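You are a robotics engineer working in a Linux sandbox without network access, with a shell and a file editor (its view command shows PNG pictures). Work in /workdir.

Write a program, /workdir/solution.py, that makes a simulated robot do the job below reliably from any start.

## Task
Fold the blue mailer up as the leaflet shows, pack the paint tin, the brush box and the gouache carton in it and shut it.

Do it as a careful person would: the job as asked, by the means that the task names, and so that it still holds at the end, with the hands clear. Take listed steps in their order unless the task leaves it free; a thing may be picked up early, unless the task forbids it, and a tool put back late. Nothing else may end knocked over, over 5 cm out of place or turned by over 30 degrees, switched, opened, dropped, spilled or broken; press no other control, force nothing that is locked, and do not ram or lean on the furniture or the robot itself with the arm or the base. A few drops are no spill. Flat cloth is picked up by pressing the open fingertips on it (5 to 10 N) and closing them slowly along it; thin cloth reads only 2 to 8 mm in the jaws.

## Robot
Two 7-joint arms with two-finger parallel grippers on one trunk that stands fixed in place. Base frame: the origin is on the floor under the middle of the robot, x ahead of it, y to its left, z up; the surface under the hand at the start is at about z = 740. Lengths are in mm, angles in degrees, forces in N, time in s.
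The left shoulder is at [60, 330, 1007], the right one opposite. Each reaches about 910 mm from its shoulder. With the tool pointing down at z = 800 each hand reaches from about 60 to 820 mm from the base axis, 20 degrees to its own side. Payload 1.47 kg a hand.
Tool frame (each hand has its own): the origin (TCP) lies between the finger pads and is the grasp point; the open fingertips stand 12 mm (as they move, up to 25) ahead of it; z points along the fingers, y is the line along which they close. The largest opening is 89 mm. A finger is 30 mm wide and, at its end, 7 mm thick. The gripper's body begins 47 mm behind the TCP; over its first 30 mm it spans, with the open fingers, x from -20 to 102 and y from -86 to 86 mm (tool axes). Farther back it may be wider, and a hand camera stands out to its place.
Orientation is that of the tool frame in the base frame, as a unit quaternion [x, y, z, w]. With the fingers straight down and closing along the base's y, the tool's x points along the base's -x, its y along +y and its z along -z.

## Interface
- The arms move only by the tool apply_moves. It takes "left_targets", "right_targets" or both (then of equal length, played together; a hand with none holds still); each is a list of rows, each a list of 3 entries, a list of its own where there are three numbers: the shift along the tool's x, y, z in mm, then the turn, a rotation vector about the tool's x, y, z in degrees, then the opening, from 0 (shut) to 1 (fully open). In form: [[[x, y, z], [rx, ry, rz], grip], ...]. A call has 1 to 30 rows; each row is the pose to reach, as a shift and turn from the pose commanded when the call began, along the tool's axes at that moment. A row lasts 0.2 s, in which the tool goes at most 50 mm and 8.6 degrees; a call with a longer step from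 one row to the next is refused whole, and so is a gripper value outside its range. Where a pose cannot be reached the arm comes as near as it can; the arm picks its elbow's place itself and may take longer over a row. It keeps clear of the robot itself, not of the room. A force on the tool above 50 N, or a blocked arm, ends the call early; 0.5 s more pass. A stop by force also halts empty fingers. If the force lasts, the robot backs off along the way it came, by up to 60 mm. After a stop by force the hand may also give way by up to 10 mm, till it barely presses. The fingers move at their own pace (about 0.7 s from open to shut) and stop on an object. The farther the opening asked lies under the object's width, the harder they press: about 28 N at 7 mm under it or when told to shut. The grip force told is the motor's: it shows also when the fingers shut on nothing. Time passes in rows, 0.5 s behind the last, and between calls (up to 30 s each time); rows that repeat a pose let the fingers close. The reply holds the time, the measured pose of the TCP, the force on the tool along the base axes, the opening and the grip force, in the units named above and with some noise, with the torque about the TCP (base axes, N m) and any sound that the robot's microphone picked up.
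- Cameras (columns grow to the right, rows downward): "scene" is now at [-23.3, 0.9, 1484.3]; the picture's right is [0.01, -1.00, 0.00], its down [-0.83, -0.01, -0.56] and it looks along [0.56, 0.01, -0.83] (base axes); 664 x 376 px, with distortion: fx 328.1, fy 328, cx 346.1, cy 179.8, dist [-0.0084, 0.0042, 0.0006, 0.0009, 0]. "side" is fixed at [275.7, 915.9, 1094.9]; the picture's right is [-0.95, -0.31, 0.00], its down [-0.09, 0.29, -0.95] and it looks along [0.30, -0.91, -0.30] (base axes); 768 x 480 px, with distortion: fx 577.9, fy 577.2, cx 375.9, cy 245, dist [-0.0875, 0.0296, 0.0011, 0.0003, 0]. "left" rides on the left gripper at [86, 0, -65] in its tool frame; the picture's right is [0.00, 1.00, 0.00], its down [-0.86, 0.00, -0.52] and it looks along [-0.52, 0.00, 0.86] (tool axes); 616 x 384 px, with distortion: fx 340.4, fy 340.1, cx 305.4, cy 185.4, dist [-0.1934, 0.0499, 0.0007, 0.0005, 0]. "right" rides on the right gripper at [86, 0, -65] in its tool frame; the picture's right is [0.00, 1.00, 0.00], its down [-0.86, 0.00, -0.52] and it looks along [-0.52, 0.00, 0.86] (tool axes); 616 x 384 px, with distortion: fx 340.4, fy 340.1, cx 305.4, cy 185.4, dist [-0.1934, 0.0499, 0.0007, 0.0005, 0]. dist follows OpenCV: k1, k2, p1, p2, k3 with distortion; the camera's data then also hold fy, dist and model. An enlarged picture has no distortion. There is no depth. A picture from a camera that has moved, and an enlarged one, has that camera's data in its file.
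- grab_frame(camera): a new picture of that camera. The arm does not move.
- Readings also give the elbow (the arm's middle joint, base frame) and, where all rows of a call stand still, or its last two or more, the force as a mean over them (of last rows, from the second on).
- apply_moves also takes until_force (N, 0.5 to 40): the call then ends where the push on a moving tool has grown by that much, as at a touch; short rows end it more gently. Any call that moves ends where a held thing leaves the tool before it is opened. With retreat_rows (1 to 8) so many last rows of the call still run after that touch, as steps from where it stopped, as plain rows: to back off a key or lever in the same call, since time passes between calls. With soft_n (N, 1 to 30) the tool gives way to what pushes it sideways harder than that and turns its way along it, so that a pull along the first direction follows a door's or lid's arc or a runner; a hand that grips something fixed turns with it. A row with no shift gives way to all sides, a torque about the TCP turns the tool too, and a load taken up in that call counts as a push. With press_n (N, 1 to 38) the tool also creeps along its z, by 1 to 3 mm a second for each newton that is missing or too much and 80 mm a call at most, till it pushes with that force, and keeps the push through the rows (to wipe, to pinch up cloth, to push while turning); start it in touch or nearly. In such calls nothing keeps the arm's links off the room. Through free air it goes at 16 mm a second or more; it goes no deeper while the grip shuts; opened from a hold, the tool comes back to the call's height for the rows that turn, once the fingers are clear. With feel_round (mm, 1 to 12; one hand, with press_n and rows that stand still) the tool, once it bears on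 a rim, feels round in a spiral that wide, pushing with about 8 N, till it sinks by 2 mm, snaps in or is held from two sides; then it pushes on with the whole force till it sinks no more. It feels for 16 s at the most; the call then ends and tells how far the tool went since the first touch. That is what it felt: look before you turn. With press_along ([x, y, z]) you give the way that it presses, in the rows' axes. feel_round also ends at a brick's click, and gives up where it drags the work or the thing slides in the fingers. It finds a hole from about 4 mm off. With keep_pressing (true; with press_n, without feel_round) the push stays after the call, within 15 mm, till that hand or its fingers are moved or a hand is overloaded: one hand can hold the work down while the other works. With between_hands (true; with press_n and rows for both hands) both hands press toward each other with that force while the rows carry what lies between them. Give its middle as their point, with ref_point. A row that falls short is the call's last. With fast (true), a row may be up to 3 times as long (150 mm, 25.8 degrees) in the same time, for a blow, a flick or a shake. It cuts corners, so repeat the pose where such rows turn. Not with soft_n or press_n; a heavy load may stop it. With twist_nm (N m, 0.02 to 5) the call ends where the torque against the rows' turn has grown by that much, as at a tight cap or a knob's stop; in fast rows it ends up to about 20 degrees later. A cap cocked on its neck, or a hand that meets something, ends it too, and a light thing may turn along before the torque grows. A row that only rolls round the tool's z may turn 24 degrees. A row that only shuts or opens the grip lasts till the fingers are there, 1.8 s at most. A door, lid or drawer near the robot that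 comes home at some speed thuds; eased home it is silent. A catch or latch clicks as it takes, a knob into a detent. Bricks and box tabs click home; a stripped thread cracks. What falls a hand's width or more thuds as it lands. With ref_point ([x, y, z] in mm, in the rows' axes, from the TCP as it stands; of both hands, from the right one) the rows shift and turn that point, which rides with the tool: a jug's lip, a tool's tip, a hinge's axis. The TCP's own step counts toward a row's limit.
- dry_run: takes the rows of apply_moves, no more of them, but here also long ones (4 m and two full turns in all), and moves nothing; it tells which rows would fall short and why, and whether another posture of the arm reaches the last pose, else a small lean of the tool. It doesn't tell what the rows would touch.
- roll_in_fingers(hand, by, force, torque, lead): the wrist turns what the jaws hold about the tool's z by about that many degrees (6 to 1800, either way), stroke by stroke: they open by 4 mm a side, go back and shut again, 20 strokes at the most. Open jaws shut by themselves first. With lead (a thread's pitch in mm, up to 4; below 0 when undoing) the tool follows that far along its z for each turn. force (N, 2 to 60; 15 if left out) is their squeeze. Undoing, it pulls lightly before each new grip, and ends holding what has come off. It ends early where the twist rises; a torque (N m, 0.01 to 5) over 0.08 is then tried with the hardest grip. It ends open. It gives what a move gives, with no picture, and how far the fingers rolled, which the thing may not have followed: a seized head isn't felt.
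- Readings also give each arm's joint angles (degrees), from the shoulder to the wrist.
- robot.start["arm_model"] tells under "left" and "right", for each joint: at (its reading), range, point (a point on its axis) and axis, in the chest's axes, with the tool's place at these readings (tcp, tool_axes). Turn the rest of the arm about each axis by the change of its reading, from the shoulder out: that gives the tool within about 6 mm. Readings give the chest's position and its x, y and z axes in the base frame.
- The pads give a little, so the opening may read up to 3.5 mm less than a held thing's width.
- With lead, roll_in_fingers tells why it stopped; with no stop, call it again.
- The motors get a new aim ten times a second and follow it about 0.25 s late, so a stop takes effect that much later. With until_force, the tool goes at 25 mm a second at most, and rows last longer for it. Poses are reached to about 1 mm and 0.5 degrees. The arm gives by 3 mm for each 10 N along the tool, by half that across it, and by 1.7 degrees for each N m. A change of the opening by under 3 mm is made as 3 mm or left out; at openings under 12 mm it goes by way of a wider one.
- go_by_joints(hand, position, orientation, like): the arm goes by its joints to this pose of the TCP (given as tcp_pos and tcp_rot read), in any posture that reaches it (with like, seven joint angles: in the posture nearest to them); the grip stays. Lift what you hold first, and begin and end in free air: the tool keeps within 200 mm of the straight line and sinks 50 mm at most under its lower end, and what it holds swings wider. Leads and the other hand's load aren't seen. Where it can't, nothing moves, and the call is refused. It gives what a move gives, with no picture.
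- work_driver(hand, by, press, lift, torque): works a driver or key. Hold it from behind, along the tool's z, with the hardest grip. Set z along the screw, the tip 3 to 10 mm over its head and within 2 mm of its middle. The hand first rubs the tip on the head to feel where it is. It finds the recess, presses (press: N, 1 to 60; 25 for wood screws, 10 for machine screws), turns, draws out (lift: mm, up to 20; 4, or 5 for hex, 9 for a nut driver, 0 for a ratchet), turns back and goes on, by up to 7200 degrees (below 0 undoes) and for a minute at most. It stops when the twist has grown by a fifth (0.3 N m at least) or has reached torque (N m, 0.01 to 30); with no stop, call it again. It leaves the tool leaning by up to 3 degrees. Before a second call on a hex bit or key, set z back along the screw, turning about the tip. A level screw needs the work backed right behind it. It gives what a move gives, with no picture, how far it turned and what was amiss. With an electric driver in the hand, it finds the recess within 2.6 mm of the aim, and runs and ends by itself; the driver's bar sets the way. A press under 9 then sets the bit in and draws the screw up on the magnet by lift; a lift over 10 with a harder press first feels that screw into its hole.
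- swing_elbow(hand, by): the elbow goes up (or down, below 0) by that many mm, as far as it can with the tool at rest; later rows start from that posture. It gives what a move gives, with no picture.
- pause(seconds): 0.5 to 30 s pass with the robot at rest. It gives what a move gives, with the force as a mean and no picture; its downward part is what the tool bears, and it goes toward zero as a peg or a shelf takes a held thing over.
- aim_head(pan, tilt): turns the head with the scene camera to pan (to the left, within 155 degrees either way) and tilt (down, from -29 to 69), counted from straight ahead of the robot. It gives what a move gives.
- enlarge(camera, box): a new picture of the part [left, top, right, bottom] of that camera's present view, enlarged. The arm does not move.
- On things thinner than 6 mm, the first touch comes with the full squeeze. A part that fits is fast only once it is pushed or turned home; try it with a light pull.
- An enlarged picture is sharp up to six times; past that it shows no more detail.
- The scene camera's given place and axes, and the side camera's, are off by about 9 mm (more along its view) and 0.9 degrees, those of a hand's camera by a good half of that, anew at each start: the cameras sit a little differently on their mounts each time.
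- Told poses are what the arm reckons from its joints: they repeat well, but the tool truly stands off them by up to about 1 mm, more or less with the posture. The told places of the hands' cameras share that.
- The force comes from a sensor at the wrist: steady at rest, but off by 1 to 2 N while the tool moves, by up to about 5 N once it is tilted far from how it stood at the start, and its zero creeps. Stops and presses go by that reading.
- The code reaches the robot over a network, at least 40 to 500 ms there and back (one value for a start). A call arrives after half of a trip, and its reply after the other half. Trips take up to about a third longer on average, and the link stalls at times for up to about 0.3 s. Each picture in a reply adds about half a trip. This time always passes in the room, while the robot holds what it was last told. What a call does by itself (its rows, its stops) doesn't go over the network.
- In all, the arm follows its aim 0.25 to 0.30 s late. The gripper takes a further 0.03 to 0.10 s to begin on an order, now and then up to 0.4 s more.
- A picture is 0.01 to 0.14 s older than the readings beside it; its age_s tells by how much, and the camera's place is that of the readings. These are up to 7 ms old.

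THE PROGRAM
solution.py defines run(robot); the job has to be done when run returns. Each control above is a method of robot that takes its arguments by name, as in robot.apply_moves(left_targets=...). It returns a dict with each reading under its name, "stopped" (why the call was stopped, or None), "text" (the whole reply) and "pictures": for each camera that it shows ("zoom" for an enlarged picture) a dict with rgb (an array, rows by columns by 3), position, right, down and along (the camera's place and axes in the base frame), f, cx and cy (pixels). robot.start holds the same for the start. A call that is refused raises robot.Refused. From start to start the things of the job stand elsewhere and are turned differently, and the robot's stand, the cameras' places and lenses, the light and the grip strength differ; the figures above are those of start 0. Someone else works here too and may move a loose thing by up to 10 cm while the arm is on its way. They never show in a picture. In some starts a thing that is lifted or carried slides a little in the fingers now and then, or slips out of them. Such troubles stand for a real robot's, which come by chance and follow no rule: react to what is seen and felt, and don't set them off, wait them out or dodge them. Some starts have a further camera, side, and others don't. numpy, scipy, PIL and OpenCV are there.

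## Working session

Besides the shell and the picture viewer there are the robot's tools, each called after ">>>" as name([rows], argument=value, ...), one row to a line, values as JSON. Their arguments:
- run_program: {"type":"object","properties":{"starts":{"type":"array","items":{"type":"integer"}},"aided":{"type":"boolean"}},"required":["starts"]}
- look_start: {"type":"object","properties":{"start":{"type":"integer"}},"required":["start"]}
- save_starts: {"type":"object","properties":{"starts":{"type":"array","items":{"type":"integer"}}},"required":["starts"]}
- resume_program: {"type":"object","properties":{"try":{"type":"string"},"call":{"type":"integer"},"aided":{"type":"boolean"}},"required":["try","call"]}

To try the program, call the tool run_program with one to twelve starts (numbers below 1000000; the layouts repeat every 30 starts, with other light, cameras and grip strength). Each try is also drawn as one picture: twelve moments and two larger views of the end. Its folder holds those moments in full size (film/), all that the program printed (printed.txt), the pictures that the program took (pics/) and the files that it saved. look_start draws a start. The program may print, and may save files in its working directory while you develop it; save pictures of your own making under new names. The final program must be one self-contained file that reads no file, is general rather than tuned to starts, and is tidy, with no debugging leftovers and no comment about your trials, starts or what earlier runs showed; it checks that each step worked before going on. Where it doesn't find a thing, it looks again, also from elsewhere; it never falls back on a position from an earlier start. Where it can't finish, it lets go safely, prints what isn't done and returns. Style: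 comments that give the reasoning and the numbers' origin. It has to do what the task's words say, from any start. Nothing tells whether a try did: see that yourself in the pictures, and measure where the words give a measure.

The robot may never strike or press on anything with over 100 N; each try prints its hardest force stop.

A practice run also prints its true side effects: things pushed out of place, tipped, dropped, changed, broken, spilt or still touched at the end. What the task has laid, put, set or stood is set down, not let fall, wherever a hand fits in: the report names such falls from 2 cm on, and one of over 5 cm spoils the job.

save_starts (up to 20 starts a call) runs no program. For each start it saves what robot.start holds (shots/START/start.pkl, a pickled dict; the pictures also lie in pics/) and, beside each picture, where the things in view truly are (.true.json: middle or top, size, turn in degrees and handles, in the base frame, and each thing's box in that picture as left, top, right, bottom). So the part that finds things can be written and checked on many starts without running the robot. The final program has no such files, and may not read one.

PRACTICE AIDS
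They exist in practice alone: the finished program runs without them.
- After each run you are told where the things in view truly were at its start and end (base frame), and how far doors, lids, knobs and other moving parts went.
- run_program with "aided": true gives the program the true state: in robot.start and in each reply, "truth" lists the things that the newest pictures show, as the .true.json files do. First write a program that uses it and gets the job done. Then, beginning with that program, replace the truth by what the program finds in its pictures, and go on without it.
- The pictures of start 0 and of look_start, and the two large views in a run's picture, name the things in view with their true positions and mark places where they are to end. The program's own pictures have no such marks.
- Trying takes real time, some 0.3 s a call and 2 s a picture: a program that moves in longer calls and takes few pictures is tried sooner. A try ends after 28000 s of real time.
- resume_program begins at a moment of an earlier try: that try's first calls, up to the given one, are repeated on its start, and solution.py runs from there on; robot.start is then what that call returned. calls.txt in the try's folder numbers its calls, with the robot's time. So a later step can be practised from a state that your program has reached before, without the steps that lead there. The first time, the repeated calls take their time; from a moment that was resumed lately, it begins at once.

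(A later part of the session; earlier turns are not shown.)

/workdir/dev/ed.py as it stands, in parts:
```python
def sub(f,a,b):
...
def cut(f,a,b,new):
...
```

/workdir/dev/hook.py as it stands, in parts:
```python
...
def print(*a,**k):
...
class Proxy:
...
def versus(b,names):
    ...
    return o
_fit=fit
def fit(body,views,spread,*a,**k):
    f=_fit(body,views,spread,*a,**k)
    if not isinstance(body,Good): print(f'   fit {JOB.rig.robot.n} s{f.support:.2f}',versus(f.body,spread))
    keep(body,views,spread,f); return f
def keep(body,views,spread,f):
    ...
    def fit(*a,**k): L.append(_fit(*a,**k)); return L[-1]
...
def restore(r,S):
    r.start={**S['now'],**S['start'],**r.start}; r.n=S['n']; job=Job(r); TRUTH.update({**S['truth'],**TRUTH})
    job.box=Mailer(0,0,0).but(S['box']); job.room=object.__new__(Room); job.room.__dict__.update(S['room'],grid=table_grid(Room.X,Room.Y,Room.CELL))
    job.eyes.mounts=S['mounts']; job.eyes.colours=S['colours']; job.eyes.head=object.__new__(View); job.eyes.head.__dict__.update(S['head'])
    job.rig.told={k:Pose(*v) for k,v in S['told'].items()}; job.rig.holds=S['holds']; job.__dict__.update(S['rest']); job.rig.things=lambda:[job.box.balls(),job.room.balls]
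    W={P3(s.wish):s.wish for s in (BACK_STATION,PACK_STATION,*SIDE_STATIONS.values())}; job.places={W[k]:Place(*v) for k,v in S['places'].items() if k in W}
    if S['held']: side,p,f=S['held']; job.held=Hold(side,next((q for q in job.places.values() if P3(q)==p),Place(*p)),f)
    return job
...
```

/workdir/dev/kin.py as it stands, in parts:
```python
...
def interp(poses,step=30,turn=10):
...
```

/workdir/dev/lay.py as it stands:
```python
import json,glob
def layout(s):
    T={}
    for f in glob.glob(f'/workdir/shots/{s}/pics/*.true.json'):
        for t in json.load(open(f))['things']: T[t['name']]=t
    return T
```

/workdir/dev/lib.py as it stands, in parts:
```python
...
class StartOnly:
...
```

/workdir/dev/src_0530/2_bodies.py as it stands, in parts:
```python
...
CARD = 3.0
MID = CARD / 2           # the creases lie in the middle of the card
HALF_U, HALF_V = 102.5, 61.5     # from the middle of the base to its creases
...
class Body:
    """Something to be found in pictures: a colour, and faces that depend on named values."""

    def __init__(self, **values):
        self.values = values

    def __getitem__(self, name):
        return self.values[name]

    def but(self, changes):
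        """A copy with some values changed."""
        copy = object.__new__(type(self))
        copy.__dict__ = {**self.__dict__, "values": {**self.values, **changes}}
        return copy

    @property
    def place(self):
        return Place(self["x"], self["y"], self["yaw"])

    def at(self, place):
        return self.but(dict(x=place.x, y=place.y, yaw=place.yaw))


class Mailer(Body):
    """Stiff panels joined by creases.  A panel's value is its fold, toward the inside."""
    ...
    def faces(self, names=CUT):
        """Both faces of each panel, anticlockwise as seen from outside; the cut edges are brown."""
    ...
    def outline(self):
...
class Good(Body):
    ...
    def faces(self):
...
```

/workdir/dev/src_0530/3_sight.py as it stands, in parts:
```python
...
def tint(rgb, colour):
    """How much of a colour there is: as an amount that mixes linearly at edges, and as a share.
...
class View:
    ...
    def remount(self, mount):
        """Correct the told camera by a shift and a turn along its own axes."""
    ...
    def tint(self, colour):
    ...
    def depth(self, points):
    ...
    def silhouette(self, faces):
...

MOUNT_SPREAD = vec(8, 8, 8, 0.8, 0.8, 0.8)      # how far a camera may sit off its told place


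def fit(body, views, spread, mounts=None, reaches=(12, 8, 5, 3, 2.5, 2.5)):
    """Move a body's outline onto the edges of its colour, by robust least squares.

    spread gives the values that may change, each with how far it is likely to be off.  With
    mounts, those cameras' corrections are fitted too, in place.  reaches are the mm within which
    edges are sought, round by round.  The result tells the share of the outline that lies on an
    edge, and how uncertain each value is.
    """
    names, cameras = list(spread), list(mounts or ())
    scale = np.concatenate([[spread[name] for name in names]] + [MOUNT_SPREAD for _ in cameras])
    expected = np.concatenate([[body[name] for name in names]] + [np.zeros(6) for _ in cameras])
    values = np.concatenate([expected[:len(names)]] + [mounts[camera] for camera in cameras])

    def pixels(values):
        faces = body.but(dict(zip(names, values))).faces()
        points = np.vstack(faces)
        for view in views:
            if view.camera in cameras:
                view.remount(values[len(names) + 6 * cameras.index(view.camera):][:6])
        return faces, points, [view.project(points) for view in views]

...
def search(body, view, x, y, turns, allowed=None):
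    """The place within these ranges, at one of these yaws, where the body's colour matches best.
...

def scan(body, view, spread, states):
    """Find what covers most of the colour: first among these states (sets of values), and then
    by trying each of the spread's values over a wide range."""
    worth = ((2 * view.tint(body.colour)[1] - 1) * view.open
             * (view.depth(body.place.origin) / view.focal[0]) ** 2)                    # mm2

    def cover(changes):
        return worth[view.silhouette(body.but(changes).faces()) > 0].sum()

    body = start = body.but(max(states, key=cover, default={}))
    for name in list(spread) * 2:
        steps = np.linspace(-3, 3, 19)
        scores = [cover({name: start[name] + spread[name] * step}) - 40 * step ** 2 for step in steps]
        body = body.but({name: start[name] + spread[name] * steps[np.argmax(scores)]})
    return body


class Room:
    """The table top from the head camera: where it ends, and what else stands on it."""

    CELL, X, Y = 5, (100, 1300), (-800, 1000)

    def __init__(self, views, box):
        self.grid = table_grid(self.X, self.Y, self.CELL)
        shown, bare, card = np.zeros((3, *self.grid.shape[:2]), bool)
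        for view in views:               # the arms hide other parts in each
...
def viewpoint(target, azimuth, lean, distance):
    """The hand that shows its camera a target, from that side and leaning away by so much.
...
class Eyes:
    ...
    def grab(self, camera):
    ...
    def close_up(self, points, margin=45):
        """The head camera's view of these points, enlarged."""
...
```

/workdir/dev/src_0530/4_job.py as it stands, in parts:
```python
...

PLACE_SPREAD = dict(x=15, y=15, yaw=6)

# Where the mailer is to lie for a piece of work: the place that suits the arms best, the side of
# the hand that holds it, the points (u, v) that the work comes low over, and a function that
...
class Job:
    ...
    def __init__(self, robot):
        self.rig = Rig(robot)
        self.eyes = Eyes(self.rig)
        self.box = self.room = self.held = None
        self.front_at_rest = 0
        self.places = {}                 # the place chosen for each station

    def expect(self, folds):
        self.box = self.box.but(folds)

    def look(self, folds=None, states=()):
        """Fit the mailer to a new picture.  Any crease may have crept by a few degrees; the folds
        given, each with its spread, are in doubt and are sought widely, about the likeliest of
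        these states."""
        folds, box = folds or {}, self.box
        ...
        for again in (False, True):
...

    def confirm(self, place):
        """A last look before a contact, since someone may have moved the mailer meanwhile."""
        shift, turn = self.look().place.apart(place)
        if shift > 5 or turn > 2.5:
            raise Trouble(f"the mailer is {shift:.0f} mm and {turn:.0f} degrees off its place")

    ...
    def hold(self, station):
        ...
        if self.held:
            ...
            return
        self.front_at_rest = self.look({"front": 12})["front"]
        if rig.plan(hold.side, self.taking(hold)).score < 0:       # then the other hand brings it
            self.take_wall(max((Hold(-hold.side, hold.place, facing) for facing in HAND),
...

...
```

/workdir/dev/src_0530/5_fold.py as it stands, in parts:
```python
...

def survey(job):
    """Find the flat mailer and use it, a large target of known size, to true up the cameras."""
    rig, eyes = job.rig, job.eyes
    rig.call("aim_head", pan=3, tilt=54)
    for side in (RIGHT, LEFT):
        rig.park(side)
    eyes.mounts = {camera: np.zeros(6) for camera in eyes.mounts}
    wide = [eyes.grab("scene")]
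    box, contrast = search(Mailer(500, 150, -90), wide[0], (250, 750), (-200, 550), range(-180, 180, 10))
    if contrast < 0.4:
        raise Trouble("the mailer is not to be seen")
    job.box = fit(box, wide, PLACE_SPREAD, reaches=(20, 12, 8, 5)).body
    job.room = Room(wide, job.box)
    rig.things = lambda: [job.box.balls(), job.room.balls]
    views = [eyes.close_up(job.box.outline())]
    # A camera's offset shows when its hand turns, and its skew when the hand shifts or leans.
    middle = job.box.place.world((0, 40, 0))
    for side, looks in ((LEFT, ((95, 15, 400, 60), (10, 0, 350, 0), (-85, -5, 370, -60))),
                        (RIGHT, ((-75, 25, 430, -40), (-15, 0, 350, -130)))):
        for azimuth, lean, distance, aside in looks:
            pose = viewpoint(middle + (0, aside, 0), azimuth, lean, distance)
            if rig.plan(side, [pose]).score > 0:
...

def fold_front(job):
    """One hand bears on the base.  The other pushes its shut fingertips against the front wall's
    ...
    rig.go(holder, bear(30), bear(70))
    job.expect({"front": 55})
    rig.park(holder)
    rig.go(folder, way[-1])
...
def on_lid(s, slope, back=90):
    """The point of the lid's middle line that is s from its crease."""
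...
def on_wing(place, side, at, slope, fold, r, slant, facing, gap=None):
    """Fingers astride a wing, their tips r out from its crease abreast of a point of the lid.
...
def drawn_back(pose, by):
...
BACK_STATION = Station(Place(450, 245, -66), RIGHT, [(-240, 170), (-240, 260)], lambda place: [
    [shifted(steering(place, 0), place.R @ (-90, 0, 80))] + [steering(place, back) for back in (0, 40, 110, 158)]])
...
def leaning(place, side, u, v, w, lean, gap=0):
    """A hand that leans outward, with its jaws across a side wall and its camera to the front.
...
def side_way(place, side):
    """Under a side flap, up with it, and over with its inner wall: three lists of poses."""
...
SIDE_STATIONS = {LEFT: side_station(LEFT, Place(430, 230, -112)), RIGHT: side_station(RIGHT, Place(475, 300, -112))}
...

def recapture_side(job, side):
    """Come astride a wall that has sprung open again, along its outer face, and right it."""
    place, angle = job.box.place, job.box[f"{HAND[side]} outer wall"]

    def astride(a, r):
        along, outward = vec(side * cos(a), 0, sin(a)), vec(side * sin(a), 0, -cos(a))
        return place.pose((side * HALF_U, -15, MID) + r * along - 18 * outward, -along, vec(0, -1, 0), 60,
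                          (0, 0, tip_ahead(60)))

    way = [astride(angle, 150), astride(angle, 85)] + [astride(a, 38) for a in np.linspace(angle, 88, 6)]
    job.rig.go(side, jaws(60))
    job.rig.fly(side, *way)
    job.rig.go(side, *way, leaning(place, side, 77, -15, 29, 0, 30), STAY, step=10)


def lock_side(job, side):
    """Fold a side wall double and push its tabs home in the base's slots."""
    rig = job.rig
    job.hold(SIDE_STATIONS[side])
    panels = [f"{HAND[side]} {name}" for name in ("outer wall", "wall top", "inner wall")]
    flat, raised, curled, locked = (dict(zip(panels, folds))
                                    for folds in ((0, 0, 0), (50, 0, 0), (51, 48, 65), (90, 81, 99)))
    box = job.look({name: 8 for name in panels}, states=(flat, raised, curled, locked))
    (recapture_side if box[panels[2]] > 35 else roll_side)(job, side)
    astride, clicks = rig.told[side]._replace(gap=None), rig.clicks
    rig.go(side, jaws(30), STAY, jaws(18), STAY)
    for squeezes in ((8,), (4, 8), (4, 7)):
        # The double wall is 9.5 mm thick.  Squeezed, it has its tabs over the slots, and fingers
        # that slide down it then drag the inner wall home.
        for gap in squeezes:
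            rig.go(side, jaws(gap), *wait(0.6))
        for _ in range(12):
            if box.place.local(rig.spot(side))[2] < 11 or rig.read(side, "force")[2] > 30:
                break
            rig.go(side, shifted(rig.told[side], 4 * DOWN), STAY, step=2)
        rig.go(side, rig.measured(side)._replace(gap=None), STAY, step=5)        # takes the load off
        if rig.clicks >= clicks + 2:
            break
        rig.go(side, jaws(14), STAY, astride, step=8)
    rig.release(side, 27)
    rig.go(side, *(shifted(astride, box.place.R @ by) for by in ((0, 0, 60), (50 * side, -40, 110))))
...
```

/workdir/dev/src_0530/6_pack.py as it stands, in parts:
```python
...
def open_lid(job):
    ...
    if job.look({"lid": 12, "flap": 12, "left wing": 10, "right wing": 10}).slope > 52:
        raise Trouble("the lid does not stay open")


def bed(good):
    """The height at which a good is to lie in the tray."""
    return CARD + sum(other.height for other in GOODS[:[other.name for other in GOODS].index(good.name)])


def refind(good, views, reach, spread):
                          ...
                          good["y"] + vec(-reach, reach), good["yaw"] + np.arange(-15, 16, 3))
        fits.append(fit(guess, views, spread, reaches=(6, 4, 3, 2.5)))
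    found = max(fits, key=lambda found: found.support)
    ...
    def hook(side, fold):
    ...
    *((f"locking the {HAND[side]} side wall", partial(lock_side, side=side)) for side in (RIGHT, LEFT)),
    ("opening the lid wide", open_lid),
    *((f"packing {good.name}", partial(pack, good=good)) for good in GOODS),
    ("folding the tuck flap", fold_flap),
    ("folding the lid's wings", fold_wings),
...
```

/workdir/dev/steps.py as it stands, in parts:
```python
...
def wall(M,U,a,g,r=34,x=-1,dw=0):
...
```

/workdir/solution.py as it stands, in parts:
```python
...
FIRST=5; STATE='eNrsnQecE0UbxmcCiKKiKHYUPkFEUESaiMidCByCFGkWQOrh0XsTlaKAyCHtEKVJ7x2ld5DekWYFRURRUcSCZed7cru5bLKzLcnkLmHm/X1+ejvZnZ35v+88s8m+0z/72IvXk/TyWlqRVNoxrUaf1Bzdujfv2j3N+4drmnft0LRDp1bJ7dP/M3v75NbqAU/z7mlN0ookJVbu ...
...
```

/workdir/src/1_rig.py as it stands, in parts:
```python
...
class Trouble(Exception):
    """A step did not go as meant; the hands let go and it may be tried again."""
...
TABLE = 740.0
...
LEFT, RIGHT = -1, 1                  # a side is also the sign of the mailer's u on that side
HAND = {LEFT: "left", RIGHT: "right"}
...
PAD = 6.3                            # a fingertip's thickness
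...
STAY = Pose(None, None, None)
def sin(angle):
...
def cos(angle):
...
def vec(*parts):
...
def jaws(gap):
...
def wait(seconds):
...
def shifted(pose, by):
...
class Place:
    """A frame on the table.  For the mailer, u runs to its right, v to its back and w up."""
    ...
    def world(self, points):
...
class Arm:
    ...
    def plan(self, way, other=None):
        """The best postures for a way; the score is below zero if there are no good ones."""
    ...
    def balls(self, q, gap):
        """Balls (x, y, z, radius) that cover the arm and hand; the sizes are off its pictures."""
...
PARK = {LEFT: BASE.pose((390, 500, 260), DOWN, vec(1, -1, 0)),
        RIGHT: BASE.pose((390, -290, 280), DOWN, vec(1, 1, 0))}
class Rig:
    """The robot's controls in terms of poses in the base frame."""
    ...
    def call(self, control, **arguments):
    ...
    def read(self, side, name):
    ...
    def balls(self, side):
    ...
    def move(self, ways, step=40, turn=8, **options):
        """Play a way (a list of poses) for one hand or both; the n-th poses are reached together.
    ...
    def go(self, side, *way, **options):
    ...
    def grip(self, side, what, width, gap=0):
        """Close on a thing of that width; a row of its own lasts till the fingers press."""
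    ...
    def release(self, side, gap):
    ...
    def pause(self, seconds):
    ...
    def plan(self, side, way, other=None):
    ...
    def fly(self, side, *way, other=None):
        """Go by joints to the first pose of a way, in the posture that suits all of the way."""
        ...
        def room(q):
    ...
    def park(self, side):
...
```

```bash
cd /workdir; awk '$1>=175 && $1<=186 || $1>=210' runs/071_start1/trace.txt | sed 's/LBE=[0-9]* //; s/LFE=[0-9]* //; s/ apply//' | cut -c1-170
```

```text
177 355s |l -68,-65,48 F0,-0,0 g3 | BW=79 FW=89 RFE=86 RIW=69 lid=-16 @-0,-3,3 0 t1
178 go_by 358s |l -68,-65,48 F0,-0,1 g3 |r 183,-15,125 F-0,0,1 g60 | FW=88 RBE=81 RFE=86 RIW=69 ROW=49 RWT=40 @-0,-3,3 0 t1
179 364s |l -68,-65,47 F-0,1,-3 g3 |r 96,-15,36 F3,0,11 g41 | BW=91 FW=90 RBE=126 RFE=89 RIW=88 ROW=86 RWT=26 @-1,-3,2 0 t1
180 371s |l -68,-65,47 F-1,0,-1 g3 |r 96,-15,36 F1,-1,8 g36 | BW=89 FW=90 RBE=89 RFE=89 RIW=110 ROW=88 RWT=39 @-1,-3,3 0 t1
181 377s |l -68,-65,47 F-0,0,-1 g3 |r 96,-15,36 F0,-0,8 g36 | BW=89 FW=90 RBE=89 RFE=89 RIW=110 ROW=88 RWT=39 @-1,-3,3 0 t1
182 378s |l -68,-65,47 F-1,1,-1 g3 |r 95,-15,36 F2,-0,13 g34 | BW=89 FW=90 RBE=90 RFE=90 RIW=118 ROW=89 RWT=38 @-1,-3,3 0 t1
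183 379s |l -68,-65,48 F-0,0,-0 g3 |r 95,-15,32 F2,-0,14 g35 | BW=89 FW=90 RBE=90 RFE=90 RIW=125 ROW=90 RWT=38 @-1,-3,3 0 t1
184 380s |l -68,-65,48 F-0,1,-0 g3 |r 95,-15,28 F3,-0,14 g35 | BW=89 FW=90 RBE=90 RFE=90 RIW=126 ROW=90 RWT=39 @-1,-3,3 0 t1
185 382s |l -68,-65,48 F-1,1,-0 g3 |r 95,-15,28 F3,-1,18 g35 | BW=89 FW=90 RBE=90 RFE=90 RIW=125 ROW=90 RWT=44 @-1,-3,3 0 t1
186 383s |l -68,-65,48 F-1,1,-0 g3 |r 95,-15,26 F5,-1,22 g36 | BW=89 FW=90 RBE=90 RFE=90 RIW=116 ROW=90 RWT=59 @-1,-3,3 0 t1
210 444s |l -68,-65,47 F-1,0,-2 g3 |r 95,-16,25 F13,-2,32 g36 | BW=89 FW=90 RBE=90 RFE=90 RIW=106 ROW=90 RWT=69 @-0,-3,3 0 t1
211 446s |l -69,-65,48 F-2,-1,-1 g3 |r 95,-16,25 F2,1,0 g36 | BW=89 FW=90 RBE=90 RFE=90 RIW=106 ROW=90 RWT=70 @-1,-3,3 0 t1
212 452s |l -66,-64,49 F3,-0,2 g3 |r 98,-16,28 F-3,1,-0 g36 | BW=89 FW=90 RBE=90 RFE=90 RIW=106 ROW=90 RWT=69 @3,-3,5 0
213 457s |l -66,-64,49 F3,-0,2 g3 |r 98,-16,28 F-3,1,-0 g36 | BW=89 FW=90 RBE=90 RFE=90 RIW=108 ROW=90 RWT=67 @3,-3,5 0
214 459s |l -68,-64,49 F-0,0,0 g3 |r 116,-29,107 F-0,0,-0 g33 | FW=89 LOW=7 RBE=84 RFE=87 RIW=74 ROW=52 RWT=38 @5,-2,14 0 t7
215 460s |l -69,-64,49 F-0,0,0 g3 |r 149,-55,139 F0,0,-1 g33 | BW=86 FW=89 LOW=7 RBE=83 RFE=86 RIW=74 ROW=51 RWT=38 @5,-2,14 0 t7
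216 go_by 463s |l -68,-64,49 F0,-1,0 g3 | BW=86 FW=89 LOW=7 RFE=86 RIW=74 lid=-16 @5,-2,14 0 t7
220 466s |l -69,-74,47 F2,1,4 g3 | BW=83 FW=75 LOW=6 RFE=80 RIW=74 lid=-16 @7,-3,13 -2 t6
221 468s |l -69,-74,47 F0,-0,-0 g60 | BW=82 FW=62 RFE=80 RIW=73 lid=-16 @2,1,1 -2
222 469s |l -68,-88,135 F0,-0,-1 g60 | BW=82 FW=62 RFE=80 RIW=73 lid=-16 @2,1,1 -2
223 go_by 472s | FW=62 RFE=80 lid=-16 @2,1,1 -2
```

```bash
cd /workdir; export OMP_NUM_THREADS=1; cat > /tmp/t.py <<'E'
exec(open('/workdir/dev/lib.py').read())
r=StartOnly(0); rig=Rig(r); pl=rig.arms[LEFT].balls(rig.arms[LEFT].plan([PARK[LEFT]]).postures[0],0); pr=rig.arms[RIGHT].balls(rig.arms[RIGHT].plan([PARK[RIGHT]]).postures[0],0)
print('right looks at pack')
for x in (440,520):
  for lean in (0,15):
    print(x,lean,[(az,round(rig.plan(RIGHT,[viewpoint(vec(x+40,130,770),az,lean,340)],pl).score)) for az in range(-180,180,30)])
print('left looks')
for n in range(30):
    m=layout(n)['blue mailer']; mid=Place(*m['centre'][:2],m['yaw']).world((0,40,0))
    print(n,m['centre'][:2],[round(rig.plan(LEFT,[viewpoint(mid+(0,a,0),az,l,d)],pr).score) for az,l,d,a in ((95, 15, 400, 60), (10, 0, 350, 0), (-85, -5, 370, -60))],end=' | ')
print('\nback steering')
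for x,y in ((450,245),(529,246),(424,275),(560,245)):
  place=Place(x,y,-66)
  for s,slant,facing in ((80,15,-1),(45,30,-1),(34,40,-1),(40,15,1),(40,0,1)):
    def st(back):
        slope=np.interp(back,(0,40,110,158),(0,85,90,105)); fold=np.interp(back,(15,45),(40,0))
        return on_wing(place,LEFT,on_lid(s,slope,back),slope,fold,19,slant,facing)
    way=[shifted(st(0),place.R@(-90,0,80))]+[st(b) for b in (0,40,110,158)]
    P=rig.plan(LEFT,way,pr); print(x,y,s,slant,facing,round(P.score), None if P.postures is None else round(min((lambda b:(b[:-8,2]-b[:-8,3]).min())(rig.arms[LEFT].balls(q,0)) for q in P.postures)-TABLE))
E
python3 /tmp/t.py
```

```text
right looks at pack
440 0 [(-180, 20), (-150, 13), (-120, 11), (-90, 20), (-60, 20), (-30, 20), (0, 18), (30, 17), (60, 17), (90, 18), (120, 20), (150, 20)]
440 15 [(-180, 20), (-150, 15), (-120, 13), (-90, 20), (-60, 20), (-30, 5), (0, -99), (30, -99), (60, -99), (90, -99), (120, -99), (150, 20)]
520 0 [(-180, 13), (-150, 11), (-120, 13), (-90, 12), (-60, -99), (-30, -99), (0, -99), (30, -99), (60, -99), (90, -99), (120, -99), (150, -99)]
520 15 [(-180, 20), (-150, 12), (-120, 15), (-90, 20), (-60, 15), (-30, -99), (0, -99), (30, -99), (60, -99), (90, -99), (120, -99), (150, 18)]
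left looks
0 [510.0, 226.0] [20, 20, 20] | 1 [410.0, 220.0] [20, 20, 20] | 2 [402.0, 117.0] [20, 20, 20] | 3 [581.0, 255.0] [20, 20, 20] | 4 [595.0, 258.0] [20, 20, 20] | 5 [579.0, 260.0] [20, 20, 20] | 6 [481.0, 225.0] [20, 20, 20] | 7 [516.0, 285.0] [20, 20, 20] | 8 [535.0, 232.0] [20, 20, 20] | 9 [527.0, 219.0] [20, 20, 20] | 10 [532.0, 275.0] [20, 20, 20] | 11 [474.0, 235.0] [20, 20, 20] | 12 [450.0, 284.0] [20, 20, 20] | 13 [522.0, 204.0] [20, 20, 20] | 14 [429.0, 302.0] [20, 20, 20] | 15 [387.0, 173.0] [20, 20, 20] | 16 [452.0, 117.0] [20, 20, 20] | 17 [405.0, 244.0] [20, 20, 20] | 18 [471.0, 167.0] [20, 20, 20] | 19 [567.0, 270.0] [20, 20, 20] | 20 [346.0, 109.0] [20, 20, 20] | 21 [383.0, 99.0] [20, 20, 20] | 22 [554.0, 261.0] [20, 20, 20] | 23 [345.0, 241.0] [20, 20, 20] | 24 [391.0, 235.0] [20, 20, 20] | 25 [468.0, 216.0] [20, 20, 20] | 26 [382.0, 194.0] [20, 20, 20] | 27 [503.0, 281.0] [20, 20, 20] | 28 [427.0, 207.0] [20, 20, 20] | 29 [496.0, 195.0] [20, 20, 20] | 
back steering
450 245 80 15 -1 18 21
450 245 45 30 -1 16 17
450 245 34 40 -1 15 27
450 245 40 15 1 9 30
450 245 40 0 1 12 3
529 246 80 15 -1 14 21
529 246 45 30 -1 -99 None
529 246 34 40 -1 -99 None
529 246 40 15 1 10 30
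529 246 40 0 1 8 3
424 275 80 15 -1 18 21
424 275 45 30 -1 16 17
424 275 34 40 -1 15 27
424 275 40 15 1 10 30
424 275 40 0 1 13 3
560 245 80 15 -1 11 21
560 245 45 30 -1 -99 None
560 245 34 40 -1 -99 None
560 245 40 15 1 9 30
560 245 40 0 1 7 3
```

```bash
cd /workdir; export OMP_NUM_THREADS=1; python3 - <<'E'
exec(open('dev/ed.py').read())
# --- sight
cut('3_sight.py','def scan(body, view, spread, states):','class Room:','''def cover(body, view):
    """The area within a body's silhouette that has its colour, less the area that has not (mm2)."""
    inside = view.silhouette(body.faces()) > 0
    size = view.depth(body.place.origin) / view.focal[0]
    return ((2 * view.tint(body.colour)[1][inside] - 1) * view.open[inside]).sum() * size ** 2


def scan(start, view, spread):
    """Try each of the spread's values over a wide range, for what covers most of the colour."""
    body, steps = start, np.linspace(-3, 3, 19)
    for name in list(spread) * 2:
        tries = [body.but({name: start[name] + spread[name] * step}) for step in steps]
        body = tries[np.argmax([cover(other, view) for other in tries] - 40 * steps ** 2)]
    return body


''')
sub('3_sight.py','''    expected = np.concatenate([[body[name] for name in names]] + [np.zeros(6) for _ in cameras])
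    values = np.concatenate([expected[:len(names)]] + [mounts[camera] for camera in cameras])
''','''    values = expected = np.concatenate([[body[name] for name in names]] + [mounts[camera] for camera in cameras])
''')
sub('3_sight.py','def fit(body, views, spread, mounts=None, reaches=(12, 8, 5, 3, 2.5, 2.5)):','def fit(body, views, spread, reaches, mounts=None):')
sub('3_sight.py','''MOUNT_SPREAD = vec(8''','''NEAR, FAR, VERY_FAR = (4, 3, 2.5, 2.5), (12, 8, 5, 3, 2.5, 2.5), (25, 20, 12, 8, 5, 3, 2.5, 2.5)
MOUNT_SPREAD = vec(8''')
sub('3_sight.py','''    spread gives the values that may change, each with how far it is likely to be off.  With
    mounts, those cameras' corrections are fitted too, in place.  reaches are the mm within which
    edges are sought, round by round.  The result tells the share of the outline that lies on an
    edge, and how uncertain each value is.''','''    spread gives the values that may change, each with how far it is likely to be off.  reaches
    are the mm within which edges are sought, round by round.  With mounts, those cameras'
    corrections are fitted too, in place.  The result tells the share of the outline that lies on
    an edge, and how uncertain each value is.''')
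# --- job
cut('4_job.py','    def look(self, folds=None, states=()):','    def confirm(self','''    def look(self, folds=None, states=({},)):
        """Fit the mailer to a new picture.  It is in one of these states (sets of folds); the
        folds given, each with its spread, are in doubt and are sought widely."""
        folds, box = folds or {}, self.box
        for again in (False, True):
            if again:                    # it has been moved: search all round
                wide = self.eyes.grab("scene")
                for reach, turn in ((200, 60), (40, 10)):
                    box, _ = search(box, wide, box["x"] + vec(-reach, reach), box["y"] + vec(-reach, reach),
                                    box["yaw"] + np.linspace(-turn, turn, 13))
            view = self.eyes.close_up(np.vstack([box.but(state).outline() for state in states]))
            merit = partial(cover, view=view)
            guess = max((scan(box.but(state), view, folds) for state in states), key=merit)
            # A far search can latch on to a panel's cut edge, and a near one can fall short.
            found = max((fit(guess, [view], {**MAILER_SPREAD, **folds}, reaches) for reaches in (NEAR, FAR)),
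                        key=lambda found: merit(found.body))
            if found.support > 0.7:
                self.box = found.body
                return self.box
        raise Trouble("the mailer does not look as it should")

    def true_up(self, side, looks, spread, reaches):
        """Use the mailer, a large target of known size, to find how the head's camera and one
        hand's sit on their mounts.  Returns a wide view with that arm out of its parking place.

        A camera's offset shows when its hand turns, and its skew when the hand shifts or leans.
        """
        rig, eyes = self.rig, self.eyes
        views = [eyes.close_up(self.box.outline())]
        for azimuth, lean, aside in looks:
            for distance in (380, 330, 280):
                pose = viewpoint(self.box.place.world((0, 40, 0)) + (0, aside, 0), azimuth, lean, distance)
                if rig.plan(side, [pose]).score > 0:
                    rig.fly(side, pose)
                    rig.pause(0.5)
                    views.append(eyes.grab(HAND[side]))
                    break
        wide = eyes.grab("scene")
        rig.park(side)
        mounts = {view.camera: eyes.mounts[view.camera] for view in views}
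        found = fit(self.box, views, spread, reaches, mounts)
        if found.support < 0.75 or max(found.doubt["x"], found.doubt["y"]) > 2:
            raise Trouble("the cameras disagree about the mailer")
        eyes.mounts.update(mounts)
        self.box = found.body
        return wide

''')
sub('4_job.py','''PLACE_SPREAD = dict(x=15, y=15, yaw=6)
''','''PLACE_SPREAD = dict(x=15, y=15, yaw=6)
MAILER_SPREAD = {**PLACE_SPREAD, **{name: 4 for name in Mailer.CUT if name != "base"}}       # creases creep
''')
sub('4_job.py','''        self.front_at_rest = 0
''','''        self.locked = set()              # the sides whose walls are locked
''')
sub('4_job.py','''    def expect(self, folds):''','''    @property
    def front_at_rest(self):
        """The head camera sees the front wall edge on, so its angle is better known than seen."""
        return 90 if self.locked else 58

    def expect(self, folds):''')
sub('4_job.py','''        self.front_at_rest = self.look({"front": 12})["front"]
''','''        self.look()
''')
sub('4_job.py','''            self.look({"front": 12})
''','''            self.look()
''')
# --- survey
cut('5_fold.py','def survey(job):','def fold_front(job):','''def survey(job):
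    """Find the flat mailer, and what else is on the table."""
    rig, eyes = job.rig, job.eyes
    wide = [eyes.grab("scene")]                  # each picture shows what an arm hides in another
    rig.call("aim_head", pan=3, tilt=54)
    for side in (RIGHT, LEFT):
        rig.park(side)
    wide.append(eyes.grab("scene"))
    box, contrast = search(Mailer(500, 150, -90), wide[-1], (250, 750), (-200, 550), range(-180, 180, 10))
    if contrast < 0.4:
        raise Trouble("the mailer is not to be seen")
    job.box = fit(box, wide[-1:], PLACE_SPREAD, VERY_FAR).body
    job.room = Room(wide, job.box)
    rig.things = lambda: [job.box.balls(), job.room.balls]
    wide.append(job.true_up(LEFT, ((95, 15, 60), (10, 0, 0), (-85, -5, -60)), dict(x=30, y=30, yaw=5), VERY_FAR))
    for view in wide:
        view.remount(eyes.mounts["scene"])
    job.room = Room(wide, job.box)


''')
sub('5_fold.py','''    job.expect({"front": 55})
''','''    job.expect({"front": job.front_at_rest})
''')
# --- lock
cut('5_fold.py','def recapture_side(job, side):',None,'''def recapture_side(job, side):
    """Right a wall that has sprung open again with the outer finger, and then bring the inner
    finger down on its inner wall."""
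    place, angle = job.box.place, job.box[f"{HAND[side]} outer wall"]

    def pushing(a, r=52, lean=50):
        gap = min(75, 50 / cos(lean) - PAD)
        return leaning(place, side, HALF_U + r * cos(a) + MID * sin(a) - (gap + PAD) * cos(lean), -15,
                       MID + r * sin(a) + (gap + PAD) * sin(lean), lean, gap)

    way = ([pushing(angle - 12, 150)] + [pushing(a) for a in np.linspace(angle - 15, 87, 6)]
           + [pushing(87, lean=lean) for lean in (40, 30, 20, 10, 0)] + side_way(place, side)[2][-1:])
    job.rig.go(side, jaws(way[0].gap))
    job.rig.fly(side, *way[::2])
    job.rig.go(side, *way[:-1], STAY, way[-1], STAY, step=8)


def pressing(place, side, w, lean=20, gap=None):
    """Astride a side wall.  Leaning back by 20 degrees, the hand has the edge of its palm on the
    wall's top when the fingertips are at w = 14."""
    return place.pose((99 * side, -35, w), vec(0, -sin(lean), -cos(lean)), vec(0, -1, 0), gap)


def lock_side(job, side):
    """Fold a side wall double and push its tabs home in the base's slots."""
    rig = job.rig
    job.hold(SIDE_STATIONS[side])
    panels = [f"{HAND[side]} {name}" for name in ("outer wall", "wall top", "inner wall")]
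    flat, raised, curled, upright = (dict(zip(panels, folds))
                                     for folds in ((0, 0, 0), (50, 0, 0), (51, 45, 67), (90, 81, 99)))
    box = job.look({name: 8 for name in panels}, (flat, raised, curled, upright))
    press, clicks = partial(pressing, box.place, side), rig.clicks
    if box[panels[0]] > 80:                      # then its tabs have caught already, if only just
        clicks -= 2
        rig.go(side, jaws(30))
        rig.fly(side, press(120, 0), press(14))
        rig.go(side, press(25, 0), step=20)
    else:
        (recapture_side if box[panels[2]] > 35 else roll_side)(job, side)
    rig.go(side, jaws(30), STAY, jaws(18), STAY)
    for squeeze in (10, 7, 7):
        # Squeezed to its 9.5 mm, the double wall has its tabs over the slots.  They go in under
        # 18 N on its top, and the fingers' friction takes up about as much again.
        rig.go(side, press(18), STAY, step=6, turn=5)
        rig.go(side, jaws(3), *wait(1), jaws(squeeze), *wait(0.6))
        for w in range(12, -24, -4):
            rig.go(side, press(w), STAY, step=2)
            if rig.read(side, "force")[2] > (20 if rig.clicks >= clicks + 2 else 38):
                break
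        rig.go(side, press(15), STAY, step=5)
        rig.go(side, jaws(15))
        if rig.clicks >= clicks + 2:
            break
    rig.go(side, jaws(27), press(25, 0), turn=5)
    rig.go(side, *(shifted(press(25, 0), box.place.R @ by) for by in ((0, 0, 60), (50 * side, -20, 110))))
    rig.park(side)
    job.expect({f"{HAND[side]} front ear": 90, f"{HAND[side]} back ear": 90, "back": 88})
    if job.look({name: 5 for name in panels}, (curled, upright))[panels[0]] < 80 or rig.clicks < clicks + 2:
        raise Trouble("the tabs did not click home")
    job.locked.add(side)
''')
sub('6_pack.py','''        raise Trouble("the lid does not stay open")
''','''        raise Trouble("the lid does not stay open")


def true_up_again(job):
    """The rest of the work is done here, and the right hand's camera is to guide the packing."""
    job.look()
    job.true_up(RIGHT, ((170, 10, 30), (-95, 10, -30), (-10, -10, 0)), MAILER_SPREAD, FAR)
''')
sub('6_pack.py','''    ("opening the lid wide", open_lid),
''','''    ("opening the lid wide", open_lid),
    ("measuring the tray", true_up_again),
''')
sub('6_pack.py','spread, reaches=(6, 4, 3, 2.5))','spread, (6, 4, 3, 2.5))')
f='/workdir/dev/hook.py'
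sub(f,"job.__dict__.update(S['rest']);","job.__dict__.update({k:v for k,v in S['rest'].items() if k!='front_at_rest'}); job.locked=S['rest'].get('locked',{s for s in HAND if job.box[HAND[s]+' outer wall']>80});")
sub(f,"    keep(body,views,spread,f); return f","    if not a or a[0]!=FAR or len(views)>1 or cover(f.body,views[0])>cover(LASTFIT[0].body,views[0]): keep(body,views,spread,f)\n    LASTFIT[:]=[f]; return f")
sub(f,"_fit=fit\n","_fit=fit; LASTFIT=[]\n")
sub(f,"print(f'   fit {JOB.rig.robot.n} s{f.support:.2f}',versus(f.body,spread))","print(f'   fit {JOB.rig.robot.n} s{f.support:.2f} c{cover(f.body,views[0])/100:.0f}',versus(f.body,spread))")
E
grep -n "states=" src/*.py
cat > dev/x.py <<'E'
def exp(job):
    rig = job.rig
    job.hold(BACK_STATION)
    hold, box = job.held, job.look()
    place = box.place
    def pinch(back, slope=None, fold=None, gap=None):
        slope = np.interp(back, (0, 40, 110, 158), (0, 85, 90, 105)) if slope is None else slope
        fold = np.interp(back, (15, 45), (40, 0)) if fold is None else fold
        return on_wing(place, LEFT, on_lid(42, slope, back), slope, fold, 19, 15, 1, gap)
    def scoop(gap, by=(0, 0, 0)):
        return shifted(pinch(0, gap=gap), place.R @ (by + max(gap / 2 - MID, 0) * vec(sin(40), 0, cos(40))))
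    rising = [pinch(back) for back in np.linspace(5, 110, 22)]
    over = [pinch(back) for back in np.linspace(116, 158, 8)]
    rig.fly(LEFT, scoop(40, (-90, 0, 80)), scoop(40), *rising[::3], over[-1])
    rig.move({RIGHT: [hold.pose(job.front_at_rest + 3, lift=60)], LEFT: [scoop(40, (-90, 0, -2))]})
    rig.go(LEFT, scoop(40, (-25, 0, -2)), step=15)
    rig.move({RIGHT: [hold.pose(95, 45)], LEFT: [scoop(40)]}, step=10)
    rig.go(LEFT, scoop(27), scoop(18), STAY, scoop(0)._replace(gap=None))
    rig.grip(LEFT, "the lid's wing", CARD)
    print('grip at',rig.robot.n)
    for i in range(0,22,2): rig.go(LEFT,*rising[i:i+2],turn=6)
    rig.go(RIGHT, hold.pose(57, 45))
    for i in range(0,8,2): rig.go(LEFT,*over[i:i+2],turn=6)
    rig.pause(4); rig.pause(4)
    rig.go(LEFT, pinch(135, 100, 0), pinch(120, 95, 0), pinch(105, 85, 0), pinch(90, 76, -25), *wait(1.2), pinch(90, 78, 0), STAY)
    rig.go(RIGHT, hold.pose())
    rig.release(LEFT, 50)
    rig.go(LEFT, drawn_back(rig.told[LEFT], 110))
STEPS=[('x',exp)]; FIRST=0; MOM=1
E
dev/mk.sh dev dev/x.py runs/071_start2/state_2.pkl
```

```text
src/4_job.py:46:    def look(self, folds=None, states=({},)):resume at call 50
```

>>> resume_program(try="071_start2", call=50, aided=true)

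```text
start 2: the program ran to its end; ended at 183 s after 38 calls; force stops 0; side effects: kit mailer front is still touched; picture: runs/074_start2/film.png
truly, at the start (base frame, mm): blue mailer middle [402.0, 117.0, 741.0], turned -103.0 degrees; paint tin middle [336.0, -410.0, 757.0], turned 132.0 degrees; blue mailer inside top [406.0, 116.0, 743.0], turned -103.0 degrees; brush box middle [394.0, -358.0, 757.0], turned 132.0 degrees; gouache carton middle [445.0, -313.0, 757.0], turned 132.0 degrees; blue mailer right outer wall middle [372.0, -18.0, 741.0], turned to 0.0 degrees (shut 90.0, open 0.0); blue mailer front wall middle [308.0, 138.0, 741.0], turned to 0.0 degrees (shut 90.0, open 0.0); blue mailer back wall middle [496.0, 96.0, 741.0], turned to -0.0 degrees (shut 90.0, open 0.0); blue mailer right front ear middle [282.0, 13.0, 741.0], turned to -0.0 degrees (shut 90.0, open 0.0); blue mailer right wall top middle [364.0, -55.0, 741.0], turned to 0.0 degrees (shut 90.0, open 0.0); blue mailer right back ear middle [466.0, -28.0, 741.0], turned to 0.0 degrees (shut 90.0, open 0.0); goods board middle [389.0, -363.0, 744.0], turned 132.0 degrees; blue mailer right inner wall middle [355.0, -91.0, 741.0], turned to 0.0 degrees (shut 90.0, open 0.0); blue mailer left outer wall middle [432.0, 252.0, 741.0], turned to 0.0 degrees (shut 90.0, open 0.0); blue mailer left front ear middle [337.0, 262.0, 741.0], turned to -0.0 degrees (shut 90.0, open 0.0); blue mailer left back ear middle [522.0, 221.0, 741.0], turned to 0.0 degrees (shut 90.0, open 0.0)
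truly, at the end (base frame, mm): blue mailer middle [451.0, 244.0, 742.0], turned -66.0 degrees; paint tin middle [336.0, -410.0, 757.0], turned 132.0 degrees; blue mailer inside top [455.0, 246.0, 744.0], turned -66.0 degrees; brush box middle [394.0, -358.0, 757.0], turned 132.0 degrees; gouache carton middle [445.0, -313.0, 757.0], turned 132.0 degrees; blue mailer right front ear middle [448.0, 102.0, 774.0], turned to -0.1 degrees (shut 90.0, open 0.0); blue mailer front wall middle [395.0, 218.0, 776.0], turned to 89.4 degrees (shut 90.0, open 0.0); blue mailer right outer wall middle [508.0, 118.0, 742.0], turned to 0.8 degrees (shut 90.0, open 0.0); blue mailer left lid wing middle [477.0, 384.0, 870.0], turned to -1.7 degrees (shut 90.0, open 0.0); blue mailer right wall top middle [524.0, 84.0, 742.0], turned to -0.0 degrees (shut 90.0, open 0.0); blue mailer back wall middle [510.0, 270.0, 777.0], turned to 85.0 degrees (shut 90.0, open 0.0); blue mailer right back ear middle [568.0, 157.0, 774.0], turned to -12.2 degrees (shut 90.0, open 0.0); blue mailer left back ear middle [463.0, 388.0, 775.0], turned to -12.2 degrees (shut 90.0, open 0.0); blue mailer right lid wing middle [574.0, 169.0, 869.0], turned to 0.1 degrees (shut 90.0, open 0.0); blue mailer left inner wall middle [363.0, 438.0, 744.0], turned to 0.0 degrees (shut 90.0, open 0.0); blue mailer lid middle [525.0, 276.0, 869.0], turned to -7.5 degrees (shut 90.0, open 0.0)
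truly, parts that move: blue mailer right outer wall turns from 90 (shut) to 0 (open) degrees: 0 at the start, 0 to 1.4 on the way, 0.8 at the end; blue mailer front wall turns from 90 (shut) to 0 (open) degrees: 0 at the start, 0 to 111.5 on the way, 89.4 at the end; blue mailer back wall turns from 90 (shut) to 0 (open) degrees: -0 at the start, -0 to 105.7 on the way, 85 at the end; blue mailer right front ear turns from 90 (shut) to 0 (open) degrees: -0 at the start, -0.1 to -0 on the way, -0.1 at the end; blue mailer right wall top turns from 90 (shut) to 0 (open) degrees: 0 at the start, 0 to 0 on the way, -0 at the end; blue mailer right back ear turns from 90 (shut) to 0 (open) degrees: 0 at the start, -12.2 to 0.3 on the way, -12.2 at the end; blue mailer right inner wall turns from 90 (shut) to 0 (open) degrees: 0 at the start, 0 to 0 on the way, -0 at the end; blue mailer left outer wall turns from 90 (shut) to 0 (open) degrees: 0 at the start, 0 to 1.4 on the way, 0 at the end
   fit 51 s1.00 c939 (399,117,-103) e(0,-1,0)
   fit 51 s1.00 c939 (399,117,-103) e(0,-1,0)
   fit 55 s0.96 c210 (399,117,-103) e(0,-1,0)
   fit 55 s0.96 c210 (399,118,-103) e(0,-0,0)
   fit 59 s0.99 c551 (453,244,-66) e(1,-1,-0)
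   fit 59 s0.99 c551 (453,244,-66) e(1,-1,-0)
   fit 60 s0.97 c553 (453,244,-66) e(1,-1,-0)
   fit 60 s0.97 c553 (453,244,-66) e(1,-1,-0)
grip at 66
== 0 x n=88 t=183 
The mailer is folded, packed and shut.
BW=85 FW=89 LBE=-12 LLW=-2 RBE=-12 lid=-8
```

```bash
cd /workdir; tail -28 runs/074*/trace.txt | sed 's/ apply//' | cut -c1-190
```

```text
61 go_by 126s |l -184,173,109 F0,-0,-0 g0 M4,0,6 G13 |r 67,-63,49 F1,-1,4 g3 M3,-20,-1 G20 | FW=89 @-2,-1,2 0
62 128s |l -185,172,25 F-0,-0,-0 g40 M2,-4,5 G0 |r 67,-86,101 F0,-0,-0 g3 M-3,3,2 G19 | FW=50 @-0,-3,48 0 t11
63 130s |l -120,173,26 F-2,-0,-1 g40 M4,-9,12 G1 |r 67,-85,102 F1,-0,-1 g3 M1,-0,-17 G19 | FW=51 LLW=4 lid=2 @2,-1,49 -1 t10
64 133s |l -95,172,27 F-2,-1,-2 g40 M3,-7,7 G1 |r 66,-58,49 F4,-1,4 g4 M10,11,-59 G19 | BW=4 FW=98 LLW=10 lid=2 @1,2,6 -2 t5
65 134s |l -105,171,14 F1,-3,0 g16 M5,-8,5 G0 |r 65,-58,49 F1,2,3 g3 M22,18,-34 G19 | BW=3 FW=95 LLW=23 @-3,1,3 -1 t1
66 136s |l -105,171,13 F1,-4,-0 g3 M2,-13,-9 G19 |r 64,-58,49 F-1,2,3 g3 M28,18,-16 G19 | BW=2 FW=93 LLW=39 @-4,1,2 0
67 138s |l -106,163,40 F2,-2,-1 g3 M-23,-15,0 G19 |r 64,-58,49 F-1,2,3 g3 M28,5,-3 G19 | BW=8 FW=95 LLW=39 lid=11 @-4,1,4 0 t2
68 140s |l -108,150,62 F1,-0,-1 g3 M-17,-4,1 G19 |r 64,-59,49 F0,1,4 g3 M19,6,7 G19 | BW=12 FW=98 LLW=32 lid=26 @-4,-2,6 1 t4
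69 142s |l -110,134,77 F-0,1,0 g3 M-8,11,12 G19 |r 64,-60,49 F1,-1,5 g3 M5,2,13 G19 | BW=14 FW=101 LLW=19 lid=44 @-4,-4,9 1 t7
70 144s |l -112,117,88 F-0,4,1 g3 M2,29,28 G19 |r 64,-61,49 F1,-2,4 g3 M-2,8,33 G19 | BW=14 FW=104 LLW=6 lid=62 @-4,-6,11 1 t9
71 146s |l -113,113,96 F-1,6,1 g3 M16,18,37 G19 |r 65,-62,49 F2,-3,5 g3 M-12,10,48 G20 | BW=14 FW=107 lid=61 @-4,-9,14 2 t12
72 148s |l -115,104,104 F-3,8,2 g3 M29,16,44 G18 |r 65,-63,49 F3,-5,6 g4 M-25,5,61 G20 | BW=14 FW=111 LLW=-2 lid=59 @-5,-13,16 3 t14
73 149s |l -117,93,109 F-6,8,2 g3 M32,3,41 G19 |r 66,-64,48 F4,-7,8 g5 M-43,1,64 G20 | BW=22 FW=112 LLW=-2 lid=53 @-5,-16,15 4 t13
74 150s |l -114,78,111 F-4,4,1 g3 M27,22,35 G19 |r 66,-64,48 F4,-6,7 g4 M-40,6,59 G20 | BW=54 FW=103 LLW=-2 lid=30 @-4,-14,7 3 t5
75 152s |l -113,65,113 F-1,4,0 g3 M31,19,33 G19 |r 66,-64,48 F4,-6,7 g4 M-43,10,59 G20 | BW=68 FW=101 LLW=-2 lid=19 @-4,-14,4 3 t3
76 153s |l -112,52,111 F-2,4,0 g3 M34,21,30 G19 |r 66,-63,48 F4,-6,7 g4 M-40,4,60 G20 | BW=81 FW=99 LLW=-2 lid=9 @-4,-14,2 3 t1
77 154s |l -112,41,111 F-1,4,8 g3 M31,30,28 G19 |r 66,-63,48 F4,-6,7 g4 M-40,1,60 G20 | BW=91 FW=98 LLW=-3 @-5,-13,1 3
78 157s |l -112,40,111 F-1,3,7 g3 M30,18,26 G19 |r 67,-93,42 F6,-10,11 g4 M-25,-37,50 G19 | BW=92 FW=59 LLW=-3 @-4,-12,1 3
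79 158s |l -111,22,108 F-3,-1,16 g3 M15,-0,18 G19 |r 67,-93,42 F5,-10,10 g4 M-26,-34,52 G20 | BW=106 FW=59 LLW=-3 lid=-11 @-4,-12,1 3
80 159s |l -109,6,97 F0,-3,11 g3 M15,-14,13 G19 |r 65,-90,41 F1,-3,5 g3 M-0,-40,23 G18 | FW=57 LLW=-2 lid=-28 @-4,-6,1 2
81 161s |l -108,-5,87 F1,-1,13 g3 M32,-14,18 G19 |r 65,-89,41 F-0,-2,4 g3 M3,-32,19 G19 | FW=57 LBE=-2 LLW=-2 lid=-35 @-4,-5,1 2
82 162s |l -107,-13,79 F-0,2,29 g4 M71,-47,39 G19 |r 65,-89,40 F-1,-1,3 g3 M5,-33,20 G19 | FW=57 LBE=-10 lid=-35 @-4,-5,1 2
83 pause 167s |l -107,-15,74 F1,-2,14 g3 M36,-48,14 G19 |r 65,-89,40 F-1,-2,4 g3 M5,-36,18 G19 | FW=57 LBE=-28 LLW=-2 lid=-42 @-4,-5,1 2
84 pause 172s |l -107,-15,74 F1,-2,14 g3 M35,-42,15 G20 |r 65,-89,40 F-1,-2,4 g3 M3,-36,16 G19 | FW=57 LBE=-28 LLW=-2 lid=-42 @-4,-5,1 2
85 177s |l -110,70,111 F3,-0,-1 g3 M4,-29,15 G19 |r 65,-88,41 F-1,-0,4 g3 M5,12,36 G20 | BW=84 FW=57 LBE=-12 LLW=-2 lid=-6 @-5,-3,3 2 t1
86 179s |l -109,69,111 F4,-1,-2 g3 M2,-13,12 G19 |r 64,-64,49 F-3,0,3 g3 M11,5,42 G19 | BW=84 FW=90 LBE=-12 LLW=-2 RBE=-12 lid=-7 @-5,-3,3 2 t1
87 181s |l -109,70,110 F0,-1,-0 g50 M4,1,12 G0 |r 66,-63,49 F-1,0,3 g3 M14,-8,7 G20 | BW=85 FW=89 LBE=-12 LLW=-2 RBE=-12 lid=-8 @-1,-2,2 0
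88 183s |l -217,76,139 F1,-1,-0 g50 M4,-3,12 G0 |r 66,-63,49 F-0,-0,3 g3 M15,-12,6 G19 | BW=85 FW=89 LBE=-12 LLW=-2 RBE=-12 lid=-8 @-1,-2,2 0
```

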